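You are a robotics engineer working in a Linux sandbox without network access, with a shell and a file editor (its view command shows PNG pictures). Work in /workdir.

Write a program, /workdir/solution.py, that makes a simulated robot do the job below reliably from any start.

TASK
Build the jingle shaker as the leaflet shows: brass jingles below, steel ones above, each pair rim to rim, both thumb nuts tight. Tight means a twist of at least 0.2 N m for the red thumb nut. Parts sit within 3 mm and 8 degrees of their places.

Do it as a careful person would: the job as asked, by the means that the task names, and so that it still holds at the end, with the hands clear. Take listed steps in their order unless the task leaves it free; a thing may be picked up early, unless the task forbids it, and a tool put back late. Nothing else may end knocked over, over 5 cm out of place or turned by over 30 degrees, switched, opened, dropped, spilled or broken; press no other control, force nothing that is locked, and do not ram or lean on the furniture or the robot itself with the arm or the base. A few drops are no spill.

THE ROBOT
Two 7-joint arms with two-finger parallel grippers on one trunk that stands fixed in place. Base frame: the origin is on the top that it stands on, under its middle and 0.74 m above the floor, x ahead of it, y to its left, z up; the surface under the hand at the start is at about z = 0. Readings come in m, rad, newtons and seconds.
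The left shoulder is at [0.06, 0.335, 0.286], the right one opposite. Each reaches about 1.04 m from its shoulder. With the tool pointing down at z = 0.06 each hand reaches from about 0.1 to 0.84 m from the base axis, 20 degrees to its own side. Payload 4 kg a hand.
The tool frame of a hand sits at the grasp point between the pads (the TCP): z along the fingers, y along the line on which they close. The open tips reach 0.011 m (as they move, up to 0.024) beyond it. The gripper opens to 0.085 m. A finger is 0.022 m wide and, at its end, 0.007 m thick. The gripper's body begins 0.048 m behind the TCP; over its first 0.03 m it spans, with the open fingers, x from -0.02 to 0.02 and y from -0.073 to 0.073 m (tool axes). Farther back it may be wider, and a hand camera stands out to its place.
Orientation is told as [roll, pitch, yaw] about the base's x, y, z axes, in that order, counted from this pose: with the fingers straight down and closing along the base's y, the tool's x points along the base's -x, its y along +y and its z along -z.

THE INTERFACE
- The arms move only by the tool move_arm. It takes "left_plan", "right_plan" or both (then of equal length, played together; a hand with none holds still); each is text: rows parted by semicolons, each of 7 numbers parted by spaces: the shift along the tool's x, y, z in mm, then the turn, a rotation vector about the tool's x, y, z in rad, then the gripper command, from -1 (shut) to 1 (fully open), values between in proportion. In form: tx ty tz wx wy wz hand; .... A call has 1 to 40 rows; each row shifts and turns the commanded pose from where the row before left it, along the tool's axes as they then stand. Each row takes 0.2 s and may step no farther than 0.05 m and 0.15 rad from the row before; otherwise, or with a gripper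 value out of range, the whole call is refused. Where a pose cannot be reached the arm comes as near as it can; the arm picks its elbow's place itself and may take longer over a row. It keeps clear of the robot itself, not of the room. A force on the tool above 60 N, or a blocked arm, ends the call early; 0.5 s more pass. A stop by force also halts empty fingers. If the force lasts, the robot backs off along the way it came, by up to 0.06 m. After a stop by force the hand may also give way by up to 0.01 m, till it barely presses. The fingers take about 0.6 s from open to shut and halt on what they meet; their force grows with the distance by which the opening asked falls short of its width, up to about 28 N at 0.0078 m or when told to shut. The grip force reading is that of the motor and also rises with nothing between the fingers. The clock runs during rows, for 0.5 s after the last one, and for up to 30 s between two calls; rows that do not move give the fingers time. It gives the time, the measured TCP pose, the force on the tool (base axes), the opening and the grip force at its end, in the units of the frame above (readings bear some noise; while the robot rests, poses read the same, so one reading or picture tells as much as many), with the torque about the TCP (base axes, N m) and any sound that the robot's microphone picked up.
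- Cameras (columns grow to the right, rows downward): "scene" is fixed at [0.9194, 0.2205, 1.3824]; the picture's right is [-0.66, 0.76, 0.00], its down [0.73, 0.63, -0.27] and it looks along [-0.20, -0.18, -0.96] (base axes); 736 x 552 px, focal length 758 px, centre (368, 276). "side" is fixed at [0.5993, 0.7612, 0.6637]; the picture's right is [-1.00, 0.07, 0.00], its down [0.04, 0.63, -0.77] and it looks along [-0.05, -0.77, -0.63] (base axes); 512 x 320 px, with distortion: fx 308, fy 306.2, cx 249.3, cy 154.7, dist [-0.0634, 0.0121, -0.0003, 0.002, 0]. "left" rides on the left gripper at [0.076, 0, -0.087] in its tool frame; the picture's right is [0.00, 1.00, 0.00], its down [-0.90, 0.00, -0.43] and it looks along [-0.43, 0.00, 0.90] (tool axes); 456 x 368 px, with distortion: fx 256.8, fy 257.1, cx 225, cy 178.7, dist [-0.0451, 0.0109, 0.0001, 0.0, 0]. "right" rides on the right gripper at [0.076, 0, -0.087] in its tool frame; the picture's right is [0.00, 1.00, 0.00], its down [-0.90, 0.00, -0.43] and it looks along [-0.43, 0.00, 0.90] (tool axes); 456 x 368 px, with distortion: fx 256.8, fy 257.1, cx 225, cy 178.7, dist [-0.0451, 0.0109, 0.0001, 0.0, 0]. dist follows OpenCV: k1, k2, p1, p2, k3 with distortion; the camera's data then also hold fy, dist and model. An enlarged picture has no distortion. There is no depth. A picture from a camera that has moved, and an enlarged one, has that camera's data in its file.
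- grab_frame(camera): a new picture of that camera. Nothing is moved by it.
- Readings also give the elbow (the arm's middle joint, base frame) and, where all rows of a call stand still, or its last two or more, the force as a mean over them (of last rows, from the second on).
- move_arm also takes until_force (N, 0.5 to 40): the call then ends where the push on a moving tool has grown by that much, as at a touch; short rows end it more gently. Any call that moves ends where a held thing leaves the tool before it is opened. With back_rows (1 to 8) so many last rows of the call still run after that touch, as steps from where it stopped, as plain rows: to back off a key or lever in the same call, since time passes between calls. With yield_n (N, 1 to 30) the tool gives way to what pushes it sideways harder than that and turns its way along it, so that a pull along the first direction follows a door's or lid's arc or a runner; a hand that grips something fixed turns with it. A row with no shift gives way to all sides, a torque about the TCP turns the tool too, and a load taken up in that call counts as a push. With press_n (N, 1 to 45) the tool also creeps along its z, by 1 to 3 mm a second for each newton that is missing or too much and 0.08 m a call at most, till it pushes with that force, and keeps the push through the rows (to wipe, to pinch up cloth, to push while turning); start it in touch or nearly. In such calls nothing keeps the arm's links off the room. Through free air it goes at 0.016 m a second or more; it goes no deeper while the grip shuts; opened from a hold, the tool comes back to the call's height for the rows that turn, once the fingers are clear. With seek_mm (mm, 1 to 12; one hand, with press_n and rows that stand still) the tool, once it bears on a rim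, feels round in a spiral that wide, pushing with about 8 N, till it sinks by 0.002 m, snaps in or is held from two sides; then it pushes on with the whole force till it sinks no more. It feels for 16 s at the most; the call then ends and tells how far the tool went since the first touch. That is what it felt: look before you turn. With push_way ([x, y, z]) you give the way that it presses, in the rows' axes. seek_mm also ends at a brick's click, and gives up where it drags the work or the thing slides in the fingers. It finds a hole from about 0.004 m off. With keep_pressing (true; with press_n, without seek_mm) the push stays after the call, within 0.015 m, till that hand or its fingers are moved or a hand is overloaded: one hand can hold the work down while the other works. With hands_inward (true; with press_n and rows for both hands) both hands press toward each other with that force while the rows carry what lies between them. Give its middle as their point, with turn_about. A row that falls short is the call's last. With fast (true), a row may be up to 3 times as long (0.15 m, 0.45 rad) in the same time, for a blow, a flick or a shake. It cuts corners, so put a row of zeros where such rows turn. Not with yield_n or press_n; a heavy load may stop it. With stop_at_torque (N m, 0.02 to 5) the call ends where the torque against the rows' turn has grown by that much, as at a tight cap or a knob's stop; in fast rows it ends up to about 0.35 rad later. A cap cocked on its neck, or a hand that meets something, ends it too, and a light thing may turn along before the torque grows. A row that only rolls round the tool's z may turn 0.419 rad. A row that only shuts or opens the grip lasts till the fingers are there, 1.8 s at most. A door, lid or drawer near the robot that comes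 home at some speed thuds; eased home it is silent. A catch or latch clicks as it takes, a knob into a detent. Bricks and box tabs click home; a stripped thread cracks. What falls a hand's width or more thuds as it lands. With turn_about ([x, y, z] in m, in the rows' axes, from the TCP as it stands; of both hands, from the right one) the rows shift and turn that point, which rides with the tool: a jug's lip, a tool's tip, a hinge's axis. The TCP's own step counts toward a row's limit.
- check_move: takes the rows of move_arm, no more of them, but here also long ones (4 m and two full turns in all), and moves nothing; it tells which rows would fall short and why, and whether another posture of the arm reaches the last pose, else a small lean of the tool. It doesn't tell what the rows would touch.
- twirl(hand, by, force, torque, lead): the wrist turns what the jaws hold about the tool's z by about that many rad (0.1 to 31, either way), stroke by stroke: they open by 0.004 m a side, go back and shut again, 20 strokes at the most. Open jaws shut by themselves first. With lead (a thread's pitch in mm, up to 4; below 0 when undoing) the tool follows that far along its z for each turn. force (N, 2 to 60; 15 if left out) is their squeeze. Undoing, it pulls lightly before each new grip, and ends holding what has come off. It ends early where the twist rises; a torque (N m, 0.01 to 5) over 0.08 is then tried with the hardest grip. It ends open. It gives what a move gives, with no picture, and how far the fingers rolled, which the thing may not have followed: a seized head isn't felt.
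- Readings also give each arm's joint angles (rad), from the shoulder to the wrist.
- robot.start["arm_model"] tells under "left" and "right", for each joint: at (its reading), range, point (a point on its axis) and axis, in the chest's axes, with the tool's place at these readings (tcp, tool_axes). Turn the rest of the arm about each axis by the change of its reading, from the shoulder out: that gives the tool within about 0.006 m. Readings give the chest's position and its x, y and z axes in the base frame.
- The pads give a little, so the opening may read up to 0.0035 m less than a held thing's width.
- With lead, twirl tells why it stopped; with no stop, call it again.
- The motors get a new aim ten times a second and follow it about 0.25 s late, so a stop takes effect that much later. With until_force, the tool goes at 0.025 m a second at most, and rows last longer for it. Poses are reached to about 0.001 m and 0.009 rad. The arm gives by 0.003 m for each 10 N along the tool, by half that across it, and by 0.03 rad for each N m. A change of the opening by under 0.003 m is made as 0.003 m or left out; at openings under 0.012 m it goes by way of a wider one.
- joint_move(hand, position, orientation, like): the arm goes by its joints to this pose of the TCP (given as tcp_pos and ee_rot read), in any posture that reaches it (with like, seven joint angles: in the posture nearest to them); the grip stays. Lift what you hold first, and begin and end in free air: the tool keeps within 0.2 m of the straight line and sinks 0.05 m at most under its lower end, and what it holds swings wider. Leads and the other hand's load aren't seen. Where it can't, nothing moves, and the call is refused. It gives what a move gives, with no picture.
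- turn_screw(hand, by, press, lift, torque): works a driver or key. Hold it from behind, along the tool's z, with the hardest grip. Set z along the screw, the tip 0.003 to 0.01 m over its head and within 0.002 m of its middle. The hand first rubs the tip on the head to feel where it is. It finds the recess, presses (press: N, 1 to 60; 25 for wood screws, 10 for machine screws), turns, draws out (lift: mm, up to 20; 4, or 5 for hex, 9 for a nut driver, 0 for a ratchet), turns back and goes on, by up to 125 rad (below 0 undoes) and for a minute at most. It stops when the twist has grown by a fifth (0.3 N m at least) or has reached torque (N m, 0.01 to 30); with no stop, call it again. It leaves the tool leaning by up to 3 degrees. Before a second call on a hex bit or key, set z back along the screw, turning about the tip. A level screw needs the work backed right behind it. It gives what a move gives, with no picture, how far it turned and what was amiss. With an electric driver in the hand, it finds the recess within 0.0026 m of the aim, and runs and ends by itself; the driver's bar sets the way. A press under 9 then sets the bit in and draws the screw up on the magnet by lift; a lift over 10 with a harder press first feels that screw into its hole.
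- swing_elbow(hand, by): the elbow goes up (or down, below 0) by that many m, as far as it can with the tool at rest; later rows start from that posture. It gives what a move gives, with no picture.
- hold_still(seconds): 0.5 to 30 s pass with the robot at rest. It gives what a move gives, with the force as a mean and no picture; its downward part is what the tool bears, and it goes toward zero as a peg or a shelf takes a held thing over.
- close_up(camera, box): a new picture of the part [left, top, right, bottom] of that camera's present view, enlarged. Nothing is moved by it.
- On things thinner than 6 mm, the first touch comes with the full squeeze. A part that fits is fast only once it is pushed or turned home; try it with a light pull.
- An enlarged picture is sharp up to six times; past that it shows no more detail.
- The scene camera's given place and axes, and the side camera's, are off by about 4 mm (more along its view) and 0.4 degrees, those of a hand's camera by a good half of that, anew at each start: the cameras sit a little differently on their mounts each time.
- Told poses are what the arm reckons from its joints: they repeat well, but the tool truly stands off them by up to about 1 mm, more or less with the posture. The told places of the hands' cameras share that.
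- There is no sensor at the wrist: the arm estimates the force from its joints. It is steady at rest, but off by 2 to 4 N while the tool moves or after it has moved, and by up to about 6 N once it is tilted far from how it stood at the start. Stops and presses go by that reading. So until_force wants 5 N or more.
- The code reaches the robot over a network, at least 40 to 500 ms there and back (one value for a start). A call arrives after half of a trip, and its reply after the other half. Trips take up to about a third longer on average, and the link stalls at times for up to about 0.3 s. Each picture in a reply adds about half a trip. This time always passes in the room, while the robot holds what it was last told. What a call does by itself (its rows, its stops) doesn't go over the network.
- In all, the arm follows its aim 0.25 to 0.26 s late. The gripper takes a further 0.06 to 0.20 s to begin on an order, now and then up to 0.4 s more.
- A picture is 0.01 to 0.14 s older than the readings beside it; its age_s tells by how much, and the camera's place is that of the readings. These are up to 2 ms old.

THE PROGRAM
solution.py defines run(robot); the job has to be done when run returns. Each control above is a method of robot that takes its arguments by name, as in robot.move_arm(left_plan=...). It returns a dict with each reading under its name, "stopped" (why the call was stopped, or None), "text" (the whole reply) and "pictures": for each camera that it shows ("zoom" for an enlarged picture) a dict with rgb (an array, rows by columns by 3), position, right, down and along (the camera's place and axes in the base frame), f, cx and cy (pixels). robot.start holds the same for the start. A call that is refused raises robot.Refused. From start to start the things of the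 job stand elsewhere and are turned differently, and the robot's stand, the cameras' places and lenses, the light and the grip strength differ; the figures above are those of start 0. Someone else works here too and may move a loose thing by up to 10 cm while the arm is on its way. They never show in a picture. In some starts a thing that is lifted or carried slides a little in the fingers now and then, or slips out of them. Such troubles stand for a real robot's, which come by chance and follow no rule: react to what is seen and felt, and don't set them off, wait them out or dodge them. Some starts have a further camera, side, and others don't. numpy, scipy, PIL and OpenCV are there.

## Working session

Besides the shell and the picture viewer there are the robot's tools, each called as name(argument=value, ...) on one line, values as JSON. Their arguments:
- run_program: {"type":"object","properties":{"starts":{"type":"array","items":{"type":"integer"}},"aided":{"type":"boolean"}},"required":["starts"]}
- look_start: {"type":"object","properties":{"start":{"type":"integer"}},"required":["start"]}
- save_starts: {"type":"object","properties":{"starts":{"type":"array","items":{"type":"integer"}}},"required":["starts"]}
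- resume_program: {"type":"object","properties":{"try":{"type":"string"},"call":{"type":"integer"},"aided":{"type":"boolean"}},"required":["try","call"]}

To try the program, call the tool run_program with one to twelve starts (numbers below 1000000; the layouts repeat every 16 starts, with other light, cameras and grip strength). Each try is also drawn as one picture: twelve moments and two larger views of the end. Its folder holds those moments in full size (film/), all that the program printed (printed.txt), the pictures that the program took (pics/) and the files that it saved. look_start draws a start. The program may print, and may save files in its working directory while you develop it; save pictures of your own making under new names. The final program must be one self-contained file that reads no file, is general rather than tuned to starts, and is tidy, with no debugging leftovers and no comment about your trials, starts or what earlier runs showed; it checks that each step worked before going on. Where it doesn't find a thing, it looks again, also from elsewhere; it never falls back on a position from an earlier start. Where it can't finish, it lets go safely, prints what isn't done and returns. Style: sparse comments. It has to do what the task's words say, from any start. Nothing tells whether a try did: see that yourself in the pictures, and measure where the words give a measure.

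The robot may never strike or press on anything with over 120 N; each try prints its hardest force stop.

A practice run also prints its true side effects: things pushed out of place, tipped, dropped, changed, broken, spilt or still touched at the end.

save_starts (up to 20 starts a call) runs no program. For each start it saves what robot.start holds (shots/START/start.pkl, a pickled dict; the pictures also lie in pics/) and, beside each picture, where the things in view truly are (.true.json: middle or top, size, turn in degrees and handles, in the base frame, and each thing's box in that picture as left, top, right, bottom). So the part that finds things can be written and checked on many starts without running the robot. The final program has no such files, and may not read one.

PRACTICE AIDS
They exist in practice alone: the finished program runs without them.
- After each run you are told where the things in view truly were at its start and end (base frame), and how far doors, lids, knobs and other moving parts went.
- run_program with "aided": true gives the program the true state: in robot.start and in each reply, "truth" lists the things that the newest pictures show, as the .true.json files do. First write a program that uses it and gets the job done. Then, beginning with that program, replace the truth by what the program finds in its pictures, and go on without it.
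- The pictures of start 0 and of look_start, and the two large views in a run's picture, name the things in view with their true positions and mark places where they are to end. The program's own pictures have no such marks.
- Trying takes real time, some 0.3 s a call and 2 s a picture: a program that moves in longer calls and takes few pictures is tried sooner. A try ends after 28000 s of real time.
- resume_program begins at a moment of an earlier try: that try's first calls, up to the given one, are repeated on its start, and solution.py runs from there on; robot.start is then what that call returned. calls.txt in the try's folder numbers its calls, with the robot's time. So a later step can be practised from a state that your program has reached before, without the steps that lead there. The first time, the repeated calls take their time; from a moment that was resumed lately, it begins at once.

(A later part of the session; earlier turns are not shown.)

```bash
cd /workdir && cat src/a_base.py src/b_view.py src/c_shapes.py
```

```text
"""Builds the jingle shaker: finds each part by camera, threads it on its post and tightens the nuts."""

import contextlib
import copy
import functools
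import itertools
from dataclasses import dataclass

import cv2
import numpy as np
from scipy import ndimage
from scipy.spatial.distance import cdist
from scipy.spatial.transform import Rotation

EYE3 = np.eye(3)
X, Y, UP = EYE3
FLAT = np.array([1.0, 1.0, 0.0])
DOWN = np.diag([-1.0, 1.0, -1.0])


class Setback(Exception):
    """A step did not work and may be tried again."""


def unit(v):
    v = np.asarray(v, float)
    return v / (np.linalg.norm(v, axis=-1, keepdims=True) + 1e-12)


def size(v):
    return float(np.linalg.norm(v))


def dot(a, b):
    return (a * b).sum(-1)


def over(value, limit, scale):
    """A penalty that grows as a value passes its limit."""
    return (np.maximum(value - limit, 0) / scale) ** 2


def turn(v):
    return Rotation.from_rotvec(v).as_matrix()


def rotvec(R):
    return Rotation.from_matrix(R).as_rotvec()


def swing(a, b):
    """The shortest rotation vector that takes direction a to b."""
    axis = np.cross(a, b)
    return unit(axis) * np.arctan2(size(axis), a @ b)


def heading(a):
    return np.array([np.cos(a), np.sin(a), 0.0])


def bearing(v):
    return float(np.arctan2(v[1], v[0]))


def wrap(a):
    return (a + np.pi) % (2 * np.pi) - np.pi


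def tool(yaw, pitch=0.0):
    """A hand's axes; a positive pitch raises its camera."""
    return turn(UP * yaw) @ turn(Y * pitch) @ DOWN


def yaw_and_lean(R):
    lean = swing(-UP, R[:, 2])
    return bearing(-turn(-lean) @ R[:, 0]), lean


def tip_reach(width):
    """How far the fingertips stand beyond the TCP."""
    return float(np.sqrt(0.0572 ** 2 - (width / 2 - 0.0053) ** 2) - 0.033)
class View:
    """A picture with its camera; `mount` is the camera's mounting error in its own axes."""

    def __init__(self, picture, mount=np.zeros(6)):
        self.rgb = np.asarray(picture["rgb"], np.float32)
        self.h, self.w = self.rgb.shape[:2]
        u, _, vt = np.linalg.svd(np.column_stack([picture["right"], picture["down"], picture["along"]]))
        self.told_p, self.told_R = np.array(picture["position"], float), u @ vt
        self.f = np.array([picture["f"], picture.get("fy", picture["f"])], float)
        self.c = np.array([picture["cx"], picture["cy"]], float) - 0.5
        self.dist = np.array(picture.get("dist", np.zeros(5)), float)
        self.hidden = np.zeros((self.h, self.w), np.float32)
        self.remount(mount)

    def remount(self, mount):
        self.mount = np.array(mount, float)
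        self.p = self.told_p + self.told_R @ mount[:3]
        self.R = self.told_R @ turn(mount[3:])

    def bend(self, q):
        if not self.dist.any():
            return q
        k1, k2, p1, p2, k3 = self.dist
        x, y = q[..., 0], q[..., 1]
        r = np.minimum(x * x + y * y, 2.0)
        return np.stack([x * k + 2 * p1 * x * y + p2 * (r + 2 * x * x),
                         y * k + 2 * p2 * x * y + p1 * (r + 2 * y * y)], -1)

    def px(self, points):
        q = (np.asarray(points, float) - self.p) @ self.R
        return self.bend(q[..., :2] / np.maximum(q[..., 2:], 1e-3)) * self.f + self.c

    def slopes(self, points):
        """Pixels moved per metre along each base axis, for each point."""
        return np.stack([self.px(points + 1e-5 * e) - self.px(points) for e in EYE3], -1) * 1e5

    def scale(self, point):
        return self.f[0] / max((point - self.p) @ self.R[:, 2], 1e-3)

    def slide(self, point, z):
        """Where the line of sight through a point is at height z."""
        return self.p + (point - self.p) * (z - self.p[2]) / (point[2] - self.p[2])

    def sample(self, image, uv):
        flat = np.clip(uv, -1e4, 1e4).astype(np.float32).reshape(-1, 2)
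        n = len(flat)
        flat = np.concatenate([flat, np.zeros((-n % 1024 or 1024, 2), np.float32)]).reshape(-1, 1024, 2)
        out = cv2.remap(image, flat, None, cv2.INTER_LINEAR, borderMode=cv2.BORDER_REPLICATE)
        return out.reshape(-1, *image.shape[2:])[:n].reshape(*uv.shape[:-1], *image.shape[2:])

    def shows(self, uv):
        inside = ((uv >= 2) & (uv <= [self.w - 3, self.h - 3])).all(-1)
        return inside & (self.sample(self.hidden, uv) < 0.5)

    def without(self, clouds):
        """The same view with the hull of each cloud of points masked out."""
        view = copy.copy(self)
        view.hidden = self.hidden.copy()
        for cloud in clouds:
            ahead = cloud[(cloud - self.p) @ self.R[:, 2] > 0.02]
            if len(ahead) > 2:
                hull = cv2.convexHull(np.clip(np.rint(self.px(ahead)), -2e4, 2e4).astype(np.int32))
                cv2.fillConvexPoly(view.hidden, hull, 1.0)
        return view

    def edge_maps(self):
        """Edge strength for eight directions of the edge's normal."""
        smooth = cv2.GaussianBlur(self.rgb, (0, 0), 1.0)
        gx, gy = (cv2.Sobel(smooth, -1, *d, ksize=1) / 2 for d in ((1, 0), (0, 1)))
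        raw = [contrast(gx * np.cos(a) + gy * np.sin(a), smooth) for a in np.arange(8, dtype=np.float32) * np.pi / 8]
        maps = [np.maximum(raw[k] - raw[k - 4] - 0.3, 0) for k in range(8)]
        maps = [cv2.GaussianBlur(m / (m + 2.0), (0, 0), 1.2) for m in maps]
        return np.array([m - 0.5 * cv2.blur(m, (15, 15)) for m in maps], np.float32)


def contrast(gradient, colour):
    shade = gradient.mean(-1, keepdims=True)
    return np.sqrt(shade[..., 0] ** 2 + 3 * ((gradient - shade) ** 2).sum(-1)) * 130 / (colour.mean(-1) + 40)


def project_edges(view, body):
    """A body's edge points that show in a view, with their pixels, slopes and normals."""
    points, tangents = body.edges(view.p)
    shown = view.shows(view.px(points))
    points, slopes = points[shown], view.slopes(points[shown])
    along = unit(np.einsum("nij,nj->ni", slopes, tangents[shown]))
    return points, view.px(points), slopes, along[:, ::-1] * [-1, 1]


def match(view, body, span, axes=EYE3):
    """The body shifted, along the first two axes, to where its edges lie best on the picture's."""
    _, uv, slopes, normals = project_edges(view, body)
    if len(uv) < 20:
        return body.placed(score=0.0)
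    ticks = np.linspace(-span, span, 2 * int(min(span * view.scale(body.p) / 1.5, 32)) + 3)
    grid = np.stack(np.meshgrid(ticks, ticks), -1).reshape(-1, 2)
    at = np.rint(uv[..., None] + slopes @ axes[:, :2] @ grid.T).astype(np.int32)
    direction = np.rint(np.arctan2(normals[:, 1], normals[:, 0]) * 8 / np.pi).astype(int) % 8
    hits = view.edge_maps[direction[:, None], np.clip(at[:, 1], 0, view.h - 1), np.clip(at[:, 0], 0, view.w - 1)]
    score = hits.mean(0) * (1 - 0.05 * (grid ** 2).sum(1) / span ** 2)
    return body.placed(body.p + axes[:, :2] @ grid[score.argmax()], score=float(score.max()))


def profiles(view, uv, normals, reach):
    """Edge strength along each normal, from -reach to reach pixels."""
    at = uv[:, None] + np.arange(-reach - 3, reach + 4)[None, :, None] * normals[:, None]
    along = (normals[:, ::-1] * [-1, 1])[:, None]
    colour = sum(view.sample(view.rgb, at + k * along) for k in (-2, -1, 0, 1, 2)) / 5
    gradient = ndimage.gaussian_filter1d(colour, 0.9, axis=1, order=1, mode="nearest")
    return (contrast(gradient, colour) * view.shows(at))[:, 3:-3]


def peaks(strength, expected, width):
    """Offset and strength of the best edge near the expected offset."""
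    reach = strength.shape[1] // 2
    offsets = np.arange(-reach, reach + 1)
    top = np.zeros_like(strength, bool)
    top[:, 1:-1] = (strength[:, 1:-1] > strength[:, :-2]) & (strength[:, 1:-1] >= strength[:, 2:])
    score = top * strength / (strength + 6) * np.exp(-0.5 * ((offsets - expected[:, None]) / width) ** 2)
    i, k = np.arange(len(strength)), np.clip(score.argmax(1), 1, 2 * reach - 1)
    a, b, c = strength[i, k - 1], strength[i, k], strength[i, k + 1]
    return offsets[k] + np.clip(0.5 * (a - c) / np.minimum(a - 2 * b + c, -1e-6), -0.5, 0.5), b * top[i, k]


def refine(views, body, shift, spin, axes=EYE3, widths=(3.0, 2.0, 1.5), remount=False):
    """Robust fit of a body's edges, its score being the share that is met.

    `shift` and `spin` tell how well the pose is known along and about the axes; with `remount`
    the camera's mounting is fitted as well."""
    sigma = np.r_[shift * np.ones(3), spin * np.ones(3), remount * np.repeat([0.003, 0.005], 3)]
    x, fitted, mount = np.zeros(12), body, views[0].mount
    for width in widths:
        strength, J = [], []
        for view in views:
            points, uv, slopes, normals = project_edges(view, fitted)
            g = np.einsum("ni,nij->nj", normals, slopes)
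            J.append(sigma * np.hstack([g @ axes, np.cross(points - fitted.p, g) @ axes,
                                        -g @ view.R, -np.cross(points - view.p, g) @ view.R]))
            strength.append(profiles(view, uv, normals, int(2.5 * width) + 3))
        strength, J, step = np.concatenate(strength), np.concatenate(J), np.zeros(12)
        if len(J) < 20:
            return body.placed(score=0.0)
        for _ in range(5):
            d, g = peaks(strength, J @ step, width)
            w = g / (g + 4) * np.maximum(1 - ((d - J @ step) / (1.5 * width)) ** 2, 0) ** 2
            step = np.linalg.solve(J.T @ (J * w[:, None]) + np.eye(12), J.T @ (w * d) - x)
        x += step
        change = x * sigma
        met = np.exp(-0.5 * (d - J @ step) ** 2) * np.clip(g - 1, 0, 1.5) / 1.5
        fitted = body.placed(body.p + axes @ change[:3], turn(axes @ change[3:6]) @ body.R, float(met.mean()))
        if remount:
            for view in views:
                view.remount(mount + change[6:])
    return fitted
# Sizes in metres. A part's origin is the middle of its upper face (of the flange, for a jingle);
# the frame's is on the table under the middle pin, with x toward the handle.
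PINS, BOLTS = (-0.056, 0.0, 0.056), (-0.108, 0.108)
PIN_TOP, BOLT_TOP, BAR_TOP, TRAY_TOP = 0.089, 0.101, 0.018, 0.009
CROWN, KNOB = 0.0048, 0.011


def across(v):
    return np.array([-v[1], v[0], 0.0])


def circle(centre, r, n, middle=0.0, half=np.pi):
    """Points and tangents of a level circle or arc; r may be a function of the angle."""
    def at(a):
        return centre + (r(a) if callable(r) else r) * np.hstack([np.cos(a), np.sin(a), 0 * a])
    angles = middle + half * (2 * (np.arange(n)[:, None] + 0.5) / n - 1)
    return at(angles), unit(at(angles + 1e-4) - at(angles))


def line(a, b, n):
    return a + (np.arange(n)[:, None] + 0.5) / n * (b - a), np.tile(unit(b - a), (n, 1))


def flanks(eye, top, length, r, n):
    """The two outline edges of an upright cylinder."""
    out = (eye - top) * FLAT
    s = r / max(size(out), 1.05 * r)
    sides = [top + r * (s * unit(out) + k * np.sqrt(1 - s * s) * across(unit(out))) for k in (-1, 1)]
    return [line(side, side - length * UP, n) for side in sides]


def jingle_edges(eye, crown):
    return [circle(0 * UP, 0.022, 56), circle(0 * UP, 0.0188, 40),
            circle(crown * UP, 0.0078, 28), circle(crown * UP, 0.0029, 14)]


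def faces(eye, length):
    """Whether the top and the bottom of a cylinder show."""
    return eye[2] > 0.1 * size(eye), eye[2] < -length - 0.1 * size(eye)


def spacer_edges(eye):
    edges = flanks(eye, 0 * UP, 0.026, 0.01, 14)
    for end, shows in zip((0 * UP, -0.026 * UP), faces(eye, 0.026)):
        edges += [circle(end, 0.01, 60), circle(end, 0.00425, 30)] if shows else [circle(end, 0.01, 24, bearing(eye), 1.3)]
    return edges


@functools.lru_cache(None)
def lobe(z, r, n, angle):
    """The stretch of a nut's rim that is alike on all its ten lobes: some of the crest, and one flank."""
    return circle(z * UP, lambda a: r * (1 - 0.446 * np.maximum(a - angle, 0)), n, angle, np.pi / 20)


def nut_edges(eye):
    angles, (top, bottom) = np.arange(10) * np.pi / 5, faces(eye, KNOB)
    edges = [lobe(z, 0.0135, 6, a) for z, shows in ((0.0, top), (-KNOB, bottom))
             for a in angles if shows or heading(a) @ unit(eye * FLAT) > 0.35]
    edges += [circle(-0.015 * UP, 0.0032, 20)] if bottom else [lobe(0.0, 0.00325, 2, a) for a in angles if top]
    points, tangents = circle(-0.015 * UP, 0.008, 40)
    beyond = np.linalg.norm((points + (eye - points) * (0.015 - KNOB) / (eye[2] + 0.015)) * FLAT, axis=1) > 0.0135
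    seen = bottom | beyond & (points @ (eye * FLAT) > 0)
    return edges + [(points[seen], tangents[seen])]


def block_edges(eye, x0, x1, half, top, bottom, r, ends=(X, -X)):
    """The outline of a block whose edges are rounded with radius r."""
    edges = []
    for out in (Y, -Y, *ends):
        run, (lo, hi), off = (Y, (-half, half), max(out[0] * x0, out[0] * x1)) if out[0] else (X, (x0, x1), half)
        heights = [top - r] if eye @ out < off else [bottom + r] if r else [bottom, top]
        for z in heights:
            core = (off - r) * out + z * UP
            normal = unit(np.cross(run, eye - core))
            edge = core + r * normal * np.sign(normal @ out)
            edges.append(line(edge + (lo + r + 0.002) * run, edge + (hi - r - 0.002) * run, int(8 + 130 * (hi - lo))))
    return edges


def rail_edges(eye):
    holes = [circle(s * X, 0.0035 if s in BOLTS else 0.0028, 16) for s in PINS + BOLTS]
    return holes + block_edges(eye, -0.125, 0.125, 0.016, 0.0, -0.01, 0.0)


def post_edges(eye, s):
    top, tip, r, taper = (BOLT_TOP, 0.002, 0.003, 0.0015) if s in BOLTS else (PIN_TOP, 0.0008, 0.002, 0.002)
    apex = s * X + top * UP
    shoulder = apex - taper * UP
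    return ([circle(apex, tip, 24 if s in BOLTS else 8), circle(shoulder, r, 14, bearing(apex - eye), 1.35)]
            + flanks(eye, shoulder, 0.012, r, 8) + flanks(eye, shoulder - 0.012 * UP, 0.05, r, 10))


def frame_edges(eye):
    return (block_edges(eye, -0.125, 0.125, 0.023, BAR_TOP, 0.0, 0.003)
            + block_edges(eye, 0.125, 0.215, 0.014, BAR_TOP, 0.0, 0.007, [X])
            + [edge for s in PINS + BOLTS for edge in post_edges(eye, s)])


def lattice(lo, hi, counts=(2, 2, 2)):
    return np.array(list(itertools.product(*(np.linspace(a, b, n) for a, b, n in zip(lo, hi, counts)))))


def balls(points, r):
    return np.column_stack([points, np.full(len(points), r)])


@dataclass
class Kind:
    edges: object
    half: tuple
    below: float
    above: float = 0.0
    grip: float = 0.0
    gap: float = 0.0


KINDS = {
    "cup": Kind(functools.partial(jingle_edges, crown=-CROWN), (0.022, 0.022), 0.0054, grip=0.0048, gap=0.012),
    "dome": Kind(functools.partial(jingle_edges, crown=CROWN), (0.022, 0.022), 0.0006, CROWN, grip=0.0048, gap=0.012),
    "spacer": Kind(spacer_edges, (0.01, 0.01), 0.026, grip=0.012, gap=0.014),
    "nut": Kind(nut_edges, (0.0135, 0.0135), 0.015, grip=0.010, gap=0.012),
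    "rail": Kind(rail_edges, (0.125, 0.016), 0.01, grip=0.0095, gap=0.014),
    "handle": Kind(None, (0.045, 0.014), BAR_TOP, grip=0.015, gap=0.026),
    "frame": Kind(frame_edges, (0.125, 0.023), 0.0, BAR_TOP),
}


class Body:
    """A rigid thing and its pose.

    The frame's `stack` holds the parts on it, in its own axes; the edges of its `marks` count as its own.
    A part that has fallen on the frame has the height of what it lies on as its `perch`."""

    def __init__(self, kind, p, R=EYE3, colour=None):
        self.kind, self.colour, self.score, self.checked, self.laid = kind, colour, 0.0, False, False
        self.p, self.R, self.stack, self.marks, self.perch = np.array(p, float), R, [], [], 0.0

    @property
    def shape(self):
        return KINDS[self.kind]

    @property
    def tilt(self):
        return size(swing(UP, self.R[:, 2]))

    @property
    def middle(self):
        return self.world(UP * (self.shape.above - self.shape.below) / 2)

    def placed(self, p=None, R=None, score=None):
        body = copy.copy(self)
        body.p, body.R = self.p if p is None else p, self.R if R is None else R
        body.score = self.score if score is None else score
        return body

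    def carried(self, p, R):
        """This body's pose in the base frame, given that it is told in the axes at p, R."""
        return self.placed(p + R @ self.p, R @ self.R)

    def within(self, p, R):
        return self.placed((self.p - p) @ R, R.T @ self.R)

    def world(self, points):
        return self.p + points @ self.R.T

    def bounds(self):
        return np.r_[-np.array(self.shape.half), -self.shape.below], np.r_[self.shape.half, self.shape.above]

    def hull(self, margin=0.0):
        lo, hi = self.bounds()
        if hi[0] != hi[1]:
            return self.world(lattice(lo - margin, hi + margin, (12, 2, 2)))
        return self.world(np.vstack([circle(z * UP, hi[0] + margin, 16)[0] for z in (lo[2] - margin, hi[2] + margin)]))

    def edges(self, eye):
        eye = (eye - self.p) @ self.R
        edges = self.shape.edges(eye) + [mark.edges(eye) for mark in self.marks]
        points, tangents = (np.concatenate(each) for each in zip(*edges))
        seen = np.ones(len(points), bool)
        for part in self.stack:
            near, far = np.sort([(part.p + corner - points) / (eye - points + 1e-12) for corner in part.bounds()], 0)
            seen &= np.maximum(near.max(1), 0.001) > far.min(1)
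        return self.world(points[seen]), tangents[seen] @ self.R.T

    def spheres(self):
        """Spheres that fill the body, as rows of centre and radius."""
        if self.kind == "frame":
            local = np.vstack([balls(lattice([-0.116, -0.014, 0.009], [0.116, 0.014, 0.009], (24, 3, 1)), 0.009),
                               balls(lattice([0.13, -0.005, 0.009], [0.206, 0.005, 0.009], (9, 2, 1)), 0.009)]
                              + [balls(line(s * X + BAR_TOP * UP, s * X + top * UP, 14)[0], 0.003)
                                 for posts, top in ((PINS, PIN_TOP), (BOLTS, BOLT_TOP)) for s in posts]
                              + [part.spheres() for part in self.stack])
        elif self.kind == "rail":
            local = balls(lattice([-0.12, -0.011, -0.005], [0.12, 0.011, -0.005], (25, 3, 1)), 0.005)
        elif self.kind == "spacer":
            local = balls(lattice(-0.019 * UP, -0.007 * UP, (1, 1, 3)), 0.0105)
        elif self.kind == "nut":
            local = balls(circle(-0.006 * UP, 0.0075, 8)[0], 0.0065)
        else:
            local = balls(np.vstack([circle(0 * UP, 0.02, 16)[0], circle(0 * UP, 0.009, 6)[0]]), 0.002)
        return np.column_stack([self.world(local[:, :3]), local[:, 3]])


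def hand_boxes(width):
    """Low and high corners of boxes round the hand, in tool axes; the fingers come first."""
    y, tip = width / 2, tip_reach(width)
    finger = np.array([[[-0.011, y, tip - 0.038], [0.011, y + 0.008, tip]],
                       [[-0.009, y + 0.007, tip - 0.03], [0.009, y + 0.014, tip - 0.013]],
                       [[-0.009, y + 0.003, tip - 0.044], [0.009, y + 0.024, tip - 0.028]],
                       [[-0.02, y + 0.003, tip - 0.06], [0.02, y + 0.033, tip - 0.042]]])
    other = np.sort(finger * [1, -1, 1], axis=1)
    return np.vstack([finger, other, [[[-0.02, -0.07, -0.085], [0.02, 0.07, -0.048]],
                                      [[-0.038, -0.045, -0.16], [0.038, 0.045, -0.078]],
                                      [[-0.046, -0.046, -0.35], [0.046, 0.046, -0.16]],
                                      [[0.03, -0.024, -0.135], [0.112, 0.024, -0.069]],
                                      [[0.03, -0.048, -0.19], [0.085, 0.048, -0.145]]]])
```

```bash
cd /workdir && cat src/d_arm.py src/g_plan.py
```

```text
class Arm:
    UPPER, FORE, WRIST = 0.4208, 0.3143, 0.3095

    def __init__(self, robot, name):
        self.robot, self.name = robot, name
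        self.side = 1.0 if name == "left" else -1.0
        self.shoulder = np.array([0.06, 0.335 * self.side, 0.286])
        self.mount, self.lens, self.held, self.hazards = np.zeros(6), None, None, np.zeros((0, 3))
        self.read(robot.start)
        self.opening = self.width
        self.rebase()

    def read(self, reply):
        self.p = np.array(reply[self.name + "_tcp_pos"], float)
        self.R = Rotation.from_euler("xyz", reply[self.name + "_ee_rot"]).as_matrix() @ DOWN
        self.force = np.array(reply[self.name + "_contact_force"], float)
        self.torque = np.array(reply[self.name + "_wrist_torque"], float)
        self.joints = np.array(reply[self.name + "_joint angles"], float)
        self.elbow = np.array(reply[self.name + "_elbow"], float)
        self.width = float(reply[self.name + "_width"])
        self.squeeze = float(reply[self.name + "_grip_force"])
        self.stopped = reply.get("stopped")

    def rebase(self):
        """The robot's commanded pose is never told, so it is tracked here from the last known one."""
        self.aim_p, self.aim_R, self.samples = self.p.copy(), self.R.copy(), 1

    def posture(self, p, R):
        """For poses with the elbow upright: the wrist's distance, the elbow, and the last three joints' turn."""
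        reach = p - self.WRIST * R[..., 2] - self.shoulder
        d = np.linalg.norm(reach, axis=-1, keepdims=True)
        hinge = unit(np.cross(UP, reach))
        along = (self.UPPER ** 2 - self.FORE ** 2 + d * d) / (2 * d)
        elbow = (along * reach + np.sqrt(np.maximum(self.UPPER ** 2 - along ** 2, 0)) * np.cross(reach, hinge)) / d
        forearm = unit(reach - elbow)
        axis = np.cross(forearm, R[..., 2])
        twist = np.arctan2(dot(forearm, np.cross(hinge, axis)), dot(hinge, axis))
        bend = np.arccos(np.clip(dot(forearm, R[..., 2]), -1, 1))
        roll = np.arctan2(dot(R[..., 2], np.cross(axis, R[..., 1])), -dot(axis, R[..., 1]))
        return d[..., 0], self.shoulder + elbow, twist, bend, roll

    def roll(self, p, R):
        return float(self.posture(p, R)[4])

    def strain(self, p, R):
        """How awkward poses are for the arm, and how near they bring its links to a hazard."""
        d, elbow, twist, bend, roll = self.posture(p, R)
        t = np.linspace(0, 1, 12).reshape(-1, *[1] * elbow.ndim)
        links = np.concatenate([elbow + t * (end - elbow) for end in (self.shoulder, p - self.WRIST * R[..., 2])])
        gap = cdist(links.reshape(-1, 3), self.hazards).min(1, initial=1.0).reshape(links.shape[:-1]).min(0) - 0.048
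        lean = dot(elbow - self.shoulder, unit((p - self.WRIST * R[..., 2] - self.shoulder) * FLAT)) / self.UPPER
        return (over(-gap, -0.04, 0.01) + over(-gap, -0.015, 0.001) + over(d, 0.67, 0.03) + over(d, 0.715, 0.003)
                + over(-d, -0.36, 0.06) + over(-d, -0.27, 0.005) + over(-lean, -0.16, 0.07)
                + over(np.abs(roll), 1.2, 0.6) + over(np.abs(roll), 2.1, 0.1) + over(np.abs(twist), 1.3, 0.25)
                + over(bend, 1.85, 0.05) + over(-bend, -0.4, 0.1))

    def spheres(self, p=None, R=None):
        """Spheres round the arm as it stands, or as it would stand at a pose."""
        p, R, elbow = (self.p, self.R, self.elbow) if p is None else (p, R, self.posture(p, R)[1])
        joints = [self.shoulder * FLAT, self.shoulder, elbow, p - self.WRIST * R[:, 2], p - 0.03 * R[:, 2]]
        links = np.vstack([line(a, b, 10)[0] for a, b in zip(joints, joints[1:])])
        camera = p + np.array([[0.08, 0, -0.105], [0.05, 0, -0.165]]) @ R.T
        return np.vstack([balls(links, 0.055), balls(camera, 0.045)])

    def clearance(self):
        """The gap between the arm's links, as they stand, and the hazards."""
        return cdist(self.spheres()[10:30, :3], self.hazards).min(initial=1.0) - 0.048

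    def outline(self):
        """Clouds of points whose hulls cover the arm, for the picture of another camera."""
        cube = lattice(-np.ones(3), np.ones(3))
        return self.fingers(0.008, None) + [ball[:3] + 0.9 * ball[3] * cube for ball in self.spheres()[:36]]

    def fingers(self, margin=0.0004, boxes=9):
        return [self.p + lattice(lo - margin, hi + margin, (3, 3, 3)) @ self.R.T
                for lo, hi in hand_boxes(self.width)[:boxes]]

    def load(self, margin=0.002):
        return [self.held.carried(self.p, self.R).hull(margin)] if self.held else []

    def photo(self, point=None, radius=0.0):
        """A picture from the hand, enlarged to a radius round a point if one is given."""
        if point is None or self.lens is None:
            reply = self.robot.grab_frame(camera=self.name)
            view = View(reply["pictures"][self.name], self.mount)
            self.lens = view, self.p.copy(), self.R.copy()
        if point is not None:
            lens, p, R = self.lens
            lens.remount(self.mount)
            there, full = p + R @ ((point - self.p) @ self.R), np.array([lens.w, lens.h])
            half = full / 2 * np.clip(2 * radius * lens.scale(there) / lens.h, 1 / 6, 1)
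            middle = np.clip(lens.px(there), half, full - half)
            box = [int(round(v)) for v in np.r_[middle - half, middle + half]]
            view = View(self.robot.close_up(camera=self.name, box=box)["pictures"]["zoom"], self.mount)
        LOG.view(self, view)  # dev
        return view.without(self.fingers())

    def path(self, start, end, step, angle=0.14):
        """Poses from start to end, rolling the way that keeps the last joint off its ends."""
        (p0, R0), (p1, R1) = start, end
        (yaw0, lean0), (yaw1, lean1) = yaw_and_lean(R0), yaw_and_lean(R1)
        roll0, joint = self.roll(p0, R0), -self.side * self.joints[6]
        if size(p0 - self.aim_p) < 1e-9 and abs(roll0) > 2.0:
            roll0 = joint + wrap(roll0 - joint)
        sweep = wrap(yaw1 - yaw0)
        if size(p1 - p0) > 0.02 or abs(sweep) > 0.3:
            sweep += 2 * np.pi * round((self.roll(p1, R1) - roll0 - sweep) / (2 * np.pi))
        n = int(max(1, np.ceil(size(p1 - p0) / step), np.ceil((abs(sweep) + size(lean1 - lean0)) / angle)))
        return [(p0 + t * (p1 - p0), turn(lean0 + t * (lean1 - lean0)) @ tool(yaw0 + t * sweep))
                for t in np.arange(1, n + 1) / n]

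    def rolled(self, by, step=0.41):
        """Poses that wait for the fingers and then roll the hand about its own axis."""
        return [(self.aim_p, self.aim_R @ turn(UP * a)) for a in np.linspace(0, by, int(abs(by) / step) + 2)]

    def rows(self, poses):
        p0, R0, out = self.aim_p, self.aim_R, []
        grip = np.clip(self.opening / 0.0425 - 1, -1, 1)
        for p, R in poses:
            out.append("%.3f %.3f %.3f %.6f %.6f %.6f %.4f" % (*(1000 * R0.T @ (p - p0)), *rotvec(R0.T @ R), grip))
            p0, R0 = p, R
        return {self.name + "_plan": ";".join(out)}

    def play(self, poses, touch=False, **options):
        """Runs the poses as rows; without `touch`, anything that stops the arm is a setback."""
        for k in range(0, len(poses), 40):
            reply, before = self.robot.move_arm(**self.rows(poses[k:k + 40]), **options), self.aim_p
            self.read(reply)
            self.aim_p, self.aim_R = poses[k:k + 40][-1]
            miss, twist = self.p - self.aim_p, rotvec(self.R @ self.aim_R.T)
            astray = size(miss) > (0.015 if touch else 0.006) or size(twist) > 0.05
            LOG.move(self, reply, miss, twist)  # dev
            if self.stopped or astray or "commanded pose" in reply["text"] or "out of reach" in reply["text"]:
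                self.rebase()
                if touch and self.stopped and "left the tool" not in self.stopped:
                    return
                raise Setback(self.stopped or "the %s arm did not get where it was sent" % self.name)
            if self.held and self.width < grip_width(self.held) - 0.005:
                raise Setback("the %s slipped out" % self.held.kind)
            if not touch and size(self.aim_p - before) > 0.001:
                self.samples += 1
                self.aim_p = self.aim_p + max(0.25, 1 / self.samples) * miss
                self.aim_R = turn(max(0.15, 1 / self.samples) * twist) @ self.aim_R

    def go(self, p, R=None, step=0.04, rest=0, **options):
        end = np.array(p, float), self.aim_R if R is None else R
        self.play(self.path((self.aim_p, self.aim_R), end, step) + [end] * rest, **options)

    def settle(self, p, R, step=0.02):
        for _ in range(3):
            self.go(p, R, step, rest=1)
            if size((self.p - p) * [1, 1, 0.4]) < 0.0007:
                return

    def jaws(self, opening):
        self.opening = opening
        self.play([(self.aim_p, self.aim_R)] * 3, touch=True)

    def raise_elbow(self):
        """Brings an elbow that has drifted aside back upright, where the planning expects it."""
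        if size(self.elbow - self.posture(self.p, self.R)[1]) > 0.09:
            with contextlib.suppress(self.robot.Refused):
                LOG.say("  elbow", size(self.elbow - self.posture(self.p, self.R)[1]), self.p)  # dev
                self.read(self.robot.swing_elbow(hand=self.name, by=0.2))
                LOG.say("  elbow", size(self.elbow - self.posture(self.p, self.R)[1]), self.p)  # dev

    def unwind(self):
        """Goes by the joints to a plain posture, high over the table."""
        with contextlib.suppress(self.robot.Refused):
            self.read(self.robot.joint_move(hand=self.name, position=[0.47, 0.32 * self.side, 0.41],
                                            orientation=[0.0, 0.0, 3.1], like=[0.0, 0.25, 0.0, 1.4, 0.0, 1.5, 0.0]))
            self.rebase()
SAFE = 0.117
HOPELESS = 40.0
PINCH = (0.3, 0.38)
CAMERA = np.array([0.075, 0.0, -0.087])


def crowding(p, R, boxes, obstacles, margin=0.004):
    """A penalty for hand poses that come within a margin of obstacle spheres."""
    lo, hi = p.min(0) - 0.42, p.max(0) + 0.42
    obstacles = obstacles[((obstacles[:, :3] > lo) & (obstacles[:, :3] < hi)).all(1)].astype(np.float32)
    local = (obstacles[None, :, :3] - p[:, None].astype(np.float32)) @ R.astype(np.float32)
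    gap = np.full(local.shape[:2], 1.0, np.float32)
    for lo, hi in boxes.astype(np.float32):
        out = np.abs(local - (lo + hi) / 2) - (hi - lo) / 2
        x, y, z = np.moveaxis(out, -1, 0)
        outside = np.sqrt(np.maximum(x, 0) ** 2 + np.maximum(y, 0) ** 2 + np.maximum(z, 0) ** 2)
        gap = np.minimum(gap, outside + np.minimum(np.maximum(np.maximum(x, y), z), 0))
    return 4 * over(obstacles[:, 3] - gap, -margin, margin).max(1, initial=0.0)


def gap_between(a, b):
    return float((np.linalg.norm(a[:, None, :3] - b[:, :3], axis=-1) - a[:, 3:] - b[:, 3]).min())


def lowest(R, boxes):
    """How far the lowest corner of the boxes lies under the TCP."""
    return -(np.vstack([lattice(lo, hi) for lo, hi in boxes]) @ R[..., 2, :].T).min(0)


def envelope(width, held=None):
    if held is None:
        return hand_boxes(width)
    hull = held.hull()
    return np.vstack([hand_boxes(width), [[hull.min(0), hull.max(0)]]])


def grip_width(part):
    return 2 * part.shape.half[1]


def holding(part, pitch, offset=0.0):
    """The part in tool axes when it is gripped with the hand pitched against it."""
    R, pad = tool(0.0, pitch).T, min(part.shape.grip, 0.006)
    if lies_flat(part):
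        return part.placed(np.array([-0.0105 * np.sign(pitch), 0.0, tip_reach(0.045) - 0.0006]), R)
    depth = part.shape.grip - pad + 0.004 * (abs(pitch) > (0.4 if part.kind == "spacer" else 2.0))
    return part.placed((tip_reach(grip_width(part)) - pad) * UP + R @ [offset, 0.0, depth], R)


def alike(part):
    """Poses in which a part would look and lie the same."""
    if part.kind in ("rail", "handle"):
        return [part, part.placed(R=part.R @ turn(np.pi * UP))]
    ends = [part]
    if part.kind == "spacer" and part.tilt > 1.0:
        ends.append(part.placed(part.world(-0.026 * UP), part.R @ turn(np.pi * X)))
    poses = []
    for end in ends:
        axis = end.R[:, 2]
        y = unit(np.cross(UP, axis)) if end.tilt > 0.1 else unit(np.cross(axis, end.R[:, 0]))
        R = np.column_stack([np.cross(y, axis), y, axis])
        poses += [end.placed(R=R @ turn(UP * a)) for a in np.arange(24) * np.pi / 12]
    return poses


def other_way_up(part):
    """A cup is a dome seen from below."""
    if part.kind == "nut":
        return part
    return Body("cup" if part.kind == "dome" else "dome", part.world(-0.0006 * UP), part.R @ turn(np.pi * X), part.colour)


def hand_pose(part, hold):
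    R = part.R @ hold.R.T
    return part.p - R @ hold.p, R


def floor_under(part):
    return max([0.0] + [z for z in (TRAY_TOP, part.perch) if z < part.hull()[:, 2].min() + 0.0035])


def lies_flat(part):
    """Whether this is a dome whose rim is so low that only the pads' corners can catch it."""
    return part.kind == "dome" and part.tilt < 0.08 and part.p[2] - floor_under(part) < 0.003


def rank(arm, poses, hold, opening, obstacles, floor, taking=False, steady=0.1):
    """Cost and hand pose for the best of a part's poses; the hand is raised to keep its fingers off the floor."""
    p, R = (np.array(each) for each in zip(*(hand_pose(pose, hold) for pose in poses)))
    boxes = hand_boxes(opening)
    lift = np.maximum(floor + 0.0015 + lowest(R, hand_boxes(grip_width(hold))[:8]) - p[:, 2], 0)
    p = p + lift[:, None] * UP
    above = p + UP * np.maximum(SAFE + lowest(R, envelope(opening, hold)) - p[:, 2], 0.02)[:, None]
    cost = (np.maximum(arm.strain(p, R), arm.strain(above, R))
            + crowding(p + (0.001 if taking else 0.004) * UP, R, boxes, obstacles)
            + taking * over(lift, 0, 0.003) + over(lowest(R, boxes[8:]) - p[:, 2], -0.02, 0.003)
            + over(np.abs(R[:, 2, 1]), 0.05, 0.3) + 0.1 * np.abs(arm.posture(p, R)[4]))
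    k = np.argmin(cost + steady * Rotation.from_matrix(R @ arm.aim_R.T).magnitude())
    return float(cost[k]), p[k], R[k]


def vantage(arm, target, distance, obstacles, roll=None):
    """A pose from which the hand's camera sees a target, a little aslant."""
    poses, cost = [], []
    for yaw, pitch, aside in itertools.product(np.arange(16) * np.pi / 8, (0.0, 0.15, 0.4, -0.2), (0.0, 0.3)):
        R = tool(yaw, pitch)
        p = target - R @ (CAMERA + distance * np.array([-np.sin(0.445 - aside), 0.0, np.cos(0.445 - aside)]))
        poses.append((np.r_[p[:2], max(p[2], SAFE + 0.03)], R))
        cost.append(2 * abs(pitch) + aside + over(-abs(0.445 - aside - pitch), -0.25, 0.1))
    p, R = (np.array(each) for each in zip(*poses))
    rolls = arm.posture(p, R)[4]
    cost = np.array(cost) + arm.strain(p, R) + crowding(p, R, envelope(arm.opening, arm.held), obstacles, 0.02)
    cost += 0.3 * np.abs(rolls) if roll is None else 4 * (rolls - roll) ** 2
    return float(cost.min()), *poses[cost.argmin()]
```

```bash
cd /workdir && cat src/h_bench.py
```

```text
LAYERS = [("brass", "cup", PINS, 0.0234), ("brass", "dome", PINS, 0.024), ("black", "spacer", BOLTS, 0.044),
          ("yellow", "rail", (0.0,), 0.054), ("steel", "cup", PINS, 0.0594), ("steel", "dome", PINS, 0.06),
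          ("black", "spacer", BOLTS, 0.08), ("green", "rail", (0.0,), 0.09), ("red", "nut", BOLTS, 0.1118)]
SEATS = [Body(kind, s * X + z * UP, EYE3, colour) for colour, kind, posts, z in LAYERS for s in posts]
HANDLE = Body("handle", 0.185 * X + BAR_TOP * UP)
NUT_HOME, LEAD, TIGHT = 0.105, 0.001 / (2 * np.pi), 0.2


class Bench:
    """What is known of the table, and how to look at it and move over it."""

    def __init__(self, robot):
        self.robot = robot
        self.arms = [Arm(robot, "left"), Arm(robot, "right")]
        self.frame, self.stack, self.loose, self.lost, self.unsure, self.tight = None, [], [], None, None, 0
        self.leaflet, self.rests, self.duds = np.zeros((0, 3)), np.zeros((0, 4)), []
        self.table = np.zeros(GRID.shape[:2], bool)
        self.bare = self.table.copy()
        self.scene_mount = np.zeros(6)

    def other(self, arm):
        return self.arms[arm is self.arms[0]]

    def obstacles(self, arm, but=None, neighbour=True):
        things = [balls(self.leaflet, 0.02), balls(line(0 * UP, 0.7 * UP, 12)[0], 0.06), self.rests]
        things += [balls(line(each.shoulder * FLAT, each.shoulder + 0.25 * UP * (each is not arm), 14)[0], 0.055)
                   for each in self.arms]
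        things += [part.spheres() + [0, 0, 0, 0.003] for part in self.loose if part is not but and part.score > 0.55]
        things += [self.frame.spheres()] if self.frame else []
        things += [self.other(arm).spheres() + [0, 0, 0, 0.02]] if neighbour else []
        return np.vstack(things)

    def travel(self, arm, p, R, but=None):
        """Up to a safe height, across, and down to a pose; higher where something is in the way."""
        arm.raise_elbow()
        boxes, obstacles = envelope(arm.width, arm.held), self.obstacles(arm, but)
        start, routes = (arm.aim_p, arm.aim_R), []
        for lift in (0.0, 0.05, 0.1, 0.15, 0.2, 0.25):
            ends = []
            for q, S in (start, (p, R)):
                heights = np.linspace(max(q[2], SAFE + lowest(S, boxes)), max(q[2], SAFE + lowest(S, boxes) + lift), 9)
                ends.append(max(((np.r_[q[:2], z], S) for z in heights),
                                key=lambda pose: pose[0][2] - 10 * max(arm.posture(*pose)[0] - 0.71, 0)))
            way = arm.path(*ends, 0.03 if arm.held else 0.045)
            q, S = (np.array(each) for each in zip(*way))
            cost = 4 * lift + (0.1 * arm.strain(q, S) + crowding(q, S, boxes, obstacles, 0.008)).max()
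            routes.append((cost, ends, way))
            if cost < 4 * lift + 0.3:
                break
        cost, ends, way = min(routes, key=lambda route: route[0])
        LOG.say("  travel", arm.name, p, "cost %.1f" % cost, len(routes))  # dev
        rise = arm.path(start, ends[0], 0.02) if size(ends[0][0] - start[0]) > 0.001 else []
        low = np.r_[p[:2], max(p[2], SAFE + lowest(R, boxes))]
        arm.play(rise + way + arm.path(ends[1], (low, R), 0.025))
        if low[2] > p[2] + 0.001:
            arm.go(p, R, 0.005, until_force=25)

    def rest_pose(self, arm, aside=False):
        p = np.array([0.25, 0.645 * arm.side, 0.4] if aside else [0.47, 0.42 * arm.side, 0.39])
        return p, tool(bearing(p - arm.shoulder) + np.pi)

    def park(self, arm, aside=False):
        p, R = self.rest_pose(arm, aside)
        if size(arm.p - p) > 0.02:
            self.travel(arm, p, R)
            if abs(arm.joints[2]) > 1.3 and not arm.held and self.other(arm).p[1] * arm.side < 0:
                arm.unwind()
                self.travel(arm, p, R)

    def clash(self, arm, p, R):
        """A penalty for a pose that comes near the other arm at rest."""
        return over(-gap_between(arm.spheres(p, R), self.other(arm).spheres(*self.rest_pose(self.other(arm)))), -0.06, 0.06)

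    def make_room(self, arm, p, R):
        self.park(self.other(arm), arm.name == "right" and self.clash(arm, p, R) + self.clash(arm, arm.p, arm.R) > 0)

    def park_both(self):
        for arm in sorted(self.arms, key=lambda arm: arm.p[1] * arm.side):
            self.park(arm)

    def wake(self):
        """Brings both arms from wherever they start to their resting posture."""
        for arm in self.arms:
            arm.opening = 0.06
            arm.go(np.r_[arm.p[:2], max(arm.p[2], 0.36)])
        for arm in self.arms:
            self.park(arm)

    def scene_view(self):
        view = View(self.robot.grab_frame(camera="scene")["pictures"]["scene"], self.scene_mount)
        LOG.view(None, view)  # dev
        return view.without([cloud for arm in self.arms for cloud in arm.outline()])

    def sweep(self):
        """Pictures from the hands, high over the table."""
        views = []
        for arm in self.arms:
            for x, y, pitch in ((0.47, 0.42, 0.0), (0.62, 0.3, 0.45), (0.56, 0.05, 0.3), (0.42, 0.12, 0.0)):
                p = np.array([x, y * arm.side, 0.34])
                self.travel(arm, p, tool(bearing(p - arm.shoulder) + np.pi, pitch))
                views.append(arm.photo().without(arm.load(0.003) + self.other(arm).outline()))
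            self.park(arm)
        return views

    def survey(self, thorough=False):
        """Finds roughly where everything is, from the scene camera and if need be from the hands."""
        self.park_both()
        charts = [Chart(view) for view in [self.scene_view()] + (self.sweep() if thorough else [])]
        for chart in charts:
            self.table |= ndimage.binary_dilation(chart.table(), iterations=4)
        self.bare = charts[0].maps["table"] * charts[0].seen > 0.5
        frame = next((f for f in (chart.frame(self.table) for chart in charts) if f.score > 0.72), None)
        leaflet = frame and next((card for score, card in (chart.leaflet(frame.p) for chart in charts) if score > 0.6), None)
        LOG.say("survey", thorough, frame and (frame.score, frame.p, bearing(frame.R[:, 0])), leaflet is not None)  # dev
        if not thorough and (frame is None or leaflet is None and not len(self.leaflet)):
            return self.survey(True)
        if frame is None:
            raise Setback("the frame is not to be seen")
        if leaflet is not None:
            self.leaflet = leaflet
            for arm in self.arms:
                arm.hazards = leaflet[leaflet[:, 2] > 0.1]
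        if not self.frame or size(frame.world(0.2 * X) - self.frame.world(0.2 * X)) + size(frame.p - self.frame.p) > 0.025:
            frame.stack, self.frame = self.stack, frame
        self.list_parts(charts)

    def list_parts(self, charts):
        found, columns = [], [lattice([-0.07, -0.07, 0.0], [0.07, 0.07, 0.7])]
        columns += [arm.shoulder * FLAT + lattice([-0.05, -0.05, 0.0], [0.05, 0.05, 0.3]) for arm in self.arms]
        handle = self.frame.world(lattice([0.12, -0.017, 0.0], [0.22, 0.017, BAR_TOP]))
        placed = [seat.carried(self.frame.p, self.frame.R) for seat in self.stack]
        likes = {"brass": ("yellow",), "black": ("steel", "yellow", "green")}
        for colour in ("yellow", "green", "brass", "steel", "black", "red"):
            if sum(seat.colour == colour for seat in self.stack) == sum(seat.colour == colour for seat in SEATS):
                continue
            clouds = columns + [part.hull(0.003) for part in placed + found if part.colour in (colour, *likes.get(colour, ()))]
            clouds += [self.leaflet] + ([handle] if colour == "red" else [self.frame.hull()] if colour == "black" else [])
            for chart in charts:
                find = chart.rails if COLOUR_KINDS[colour] == ("rail",) else chart.discs
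                for part in find(colour, self.table, clouds):
                    twins = [old for old in found if old.colour == colour and size(old.middle - part.middle) < 0.018]
                    found = [old for old in found if old not in twins] + [best(twins + [part])]
        for k, part in enumerate(found):
            for old in self.loose:
                if old.colour == part.colour and size((old.middle - part.middle) * FLAT) < 0.008:
                    found[k] = old if old.checked else best([part, old])
        self.loose = found
        if not len(self.rests):
            rests = [part.world(lattice([-0.082, -0.024, -0.01], [0.082, 0.024, -0.01], (2, 7, 1)))
                     for part in found if part.kind == "rail"]
            self.rests = balls(np.vstack(rests + [np.zeros((0, 3))]) * FLAT + 0.012 * UP, 0.009)
        LOG.say("loose", *["%s %.2f (%.3f %.3f);" % (b.colour, b.score, *b.middle[:2]) for b in found])  # dev

    def look(self, arm, target, distance, roll=None):
        arm.opening = arm.opening if arm.held else 0.056
        cost, p, R = vantage(arm, target, distance, self.obstacles(arm, neighbour=False), roll)
        if cost > 3 * HOPELESS:
            raise Setback("there is no place to look from")
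        self.make_room(arm, p, R)
        self.travel(arm, p, R)
        arm.go(p, R, rest=1)

    def sight_frame(self, view):
        """The frame in a wide view, near where it was thought to be."""
        guess = self.frame.placed()
        guess.marks = [part for part in self.stack if part.colour == "green"]
        frame = refine([view], guess, **ON_TABLE, widths=(4.0, 3.0, 2.0, 1.5))
        if frame.score < 0.6:
            turned = (guess.placed(R=turn(UP * a) @ guess.R) for a in np.arange(-8, 9) * 0.012)
            frame = best([frame, refine([view], best(match(view, body, 0.025) for body in turned), **ON_TABLE)])
        LOG.fit("sight_frame", frame, view, self.frame)  # dev
        if frame.score < 0.45:
            raise Setback("the frame is not where it was")
        return self.frame.placed(frame.p, frame.R)

    def calibrate(self, arm):
        """Fits the camera's mounting and the frame's pose to views from three sides."""
        wide, close = [], []
        for roll in (-1.4, 0.0, 1.4):
            self.look(arm, self.frame.world(0.05 * UP), 0.26, roll)
            wide.append(arm.photo(self.frame.world(0.05 * UP), 0.15))
            self.frame = self.sight_frame(wide[-1])
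            close += [arm.photo(self.frame.world(s * X + 0.095 * UP), 0.025) for s in BOLTS]
        frame = refine(wide, self.frame, **ON_TABLE, widths=(14.0, 9.0, 5.0, 3.0, 2.0), remount=True)
        for view in close:
            view.remount(wide[0].mount)
        frame = refine(wide + close, frame, **ON_TABLE, widths=(6.0, 4.0, 3.0, 2.0, 1.5), remount=True)
        worst = min(refine([view], frame, 1e-6, 1e-6, widths=(1.5,)).score for view in wide)
        LOG.say("calibrate", arm.name, wide[0].mount * 1000, frame.p, bearing(frame.R[:, 0]), frame.score, worst)  # dev
        if worst < 0.45:
            raise Setback("the views of the frame do not agree")
        arm.mount, self.frame = wide[0].mount, frame

    def align_scene(self):
        self.park_both()
        view = self.scene_view()
        fit = refine([view], self.frame, 1e-6, 1e-6, widths=(9.0, 6.0, 4.0, 2.0), remount=True)
        LOG.say("scene mount", view.mount * 1000, fit.score)  # dev
        if fit.score > 0.35:
            self.scene_mount = view.mount
        self.list_parts([Chart(view)])
```

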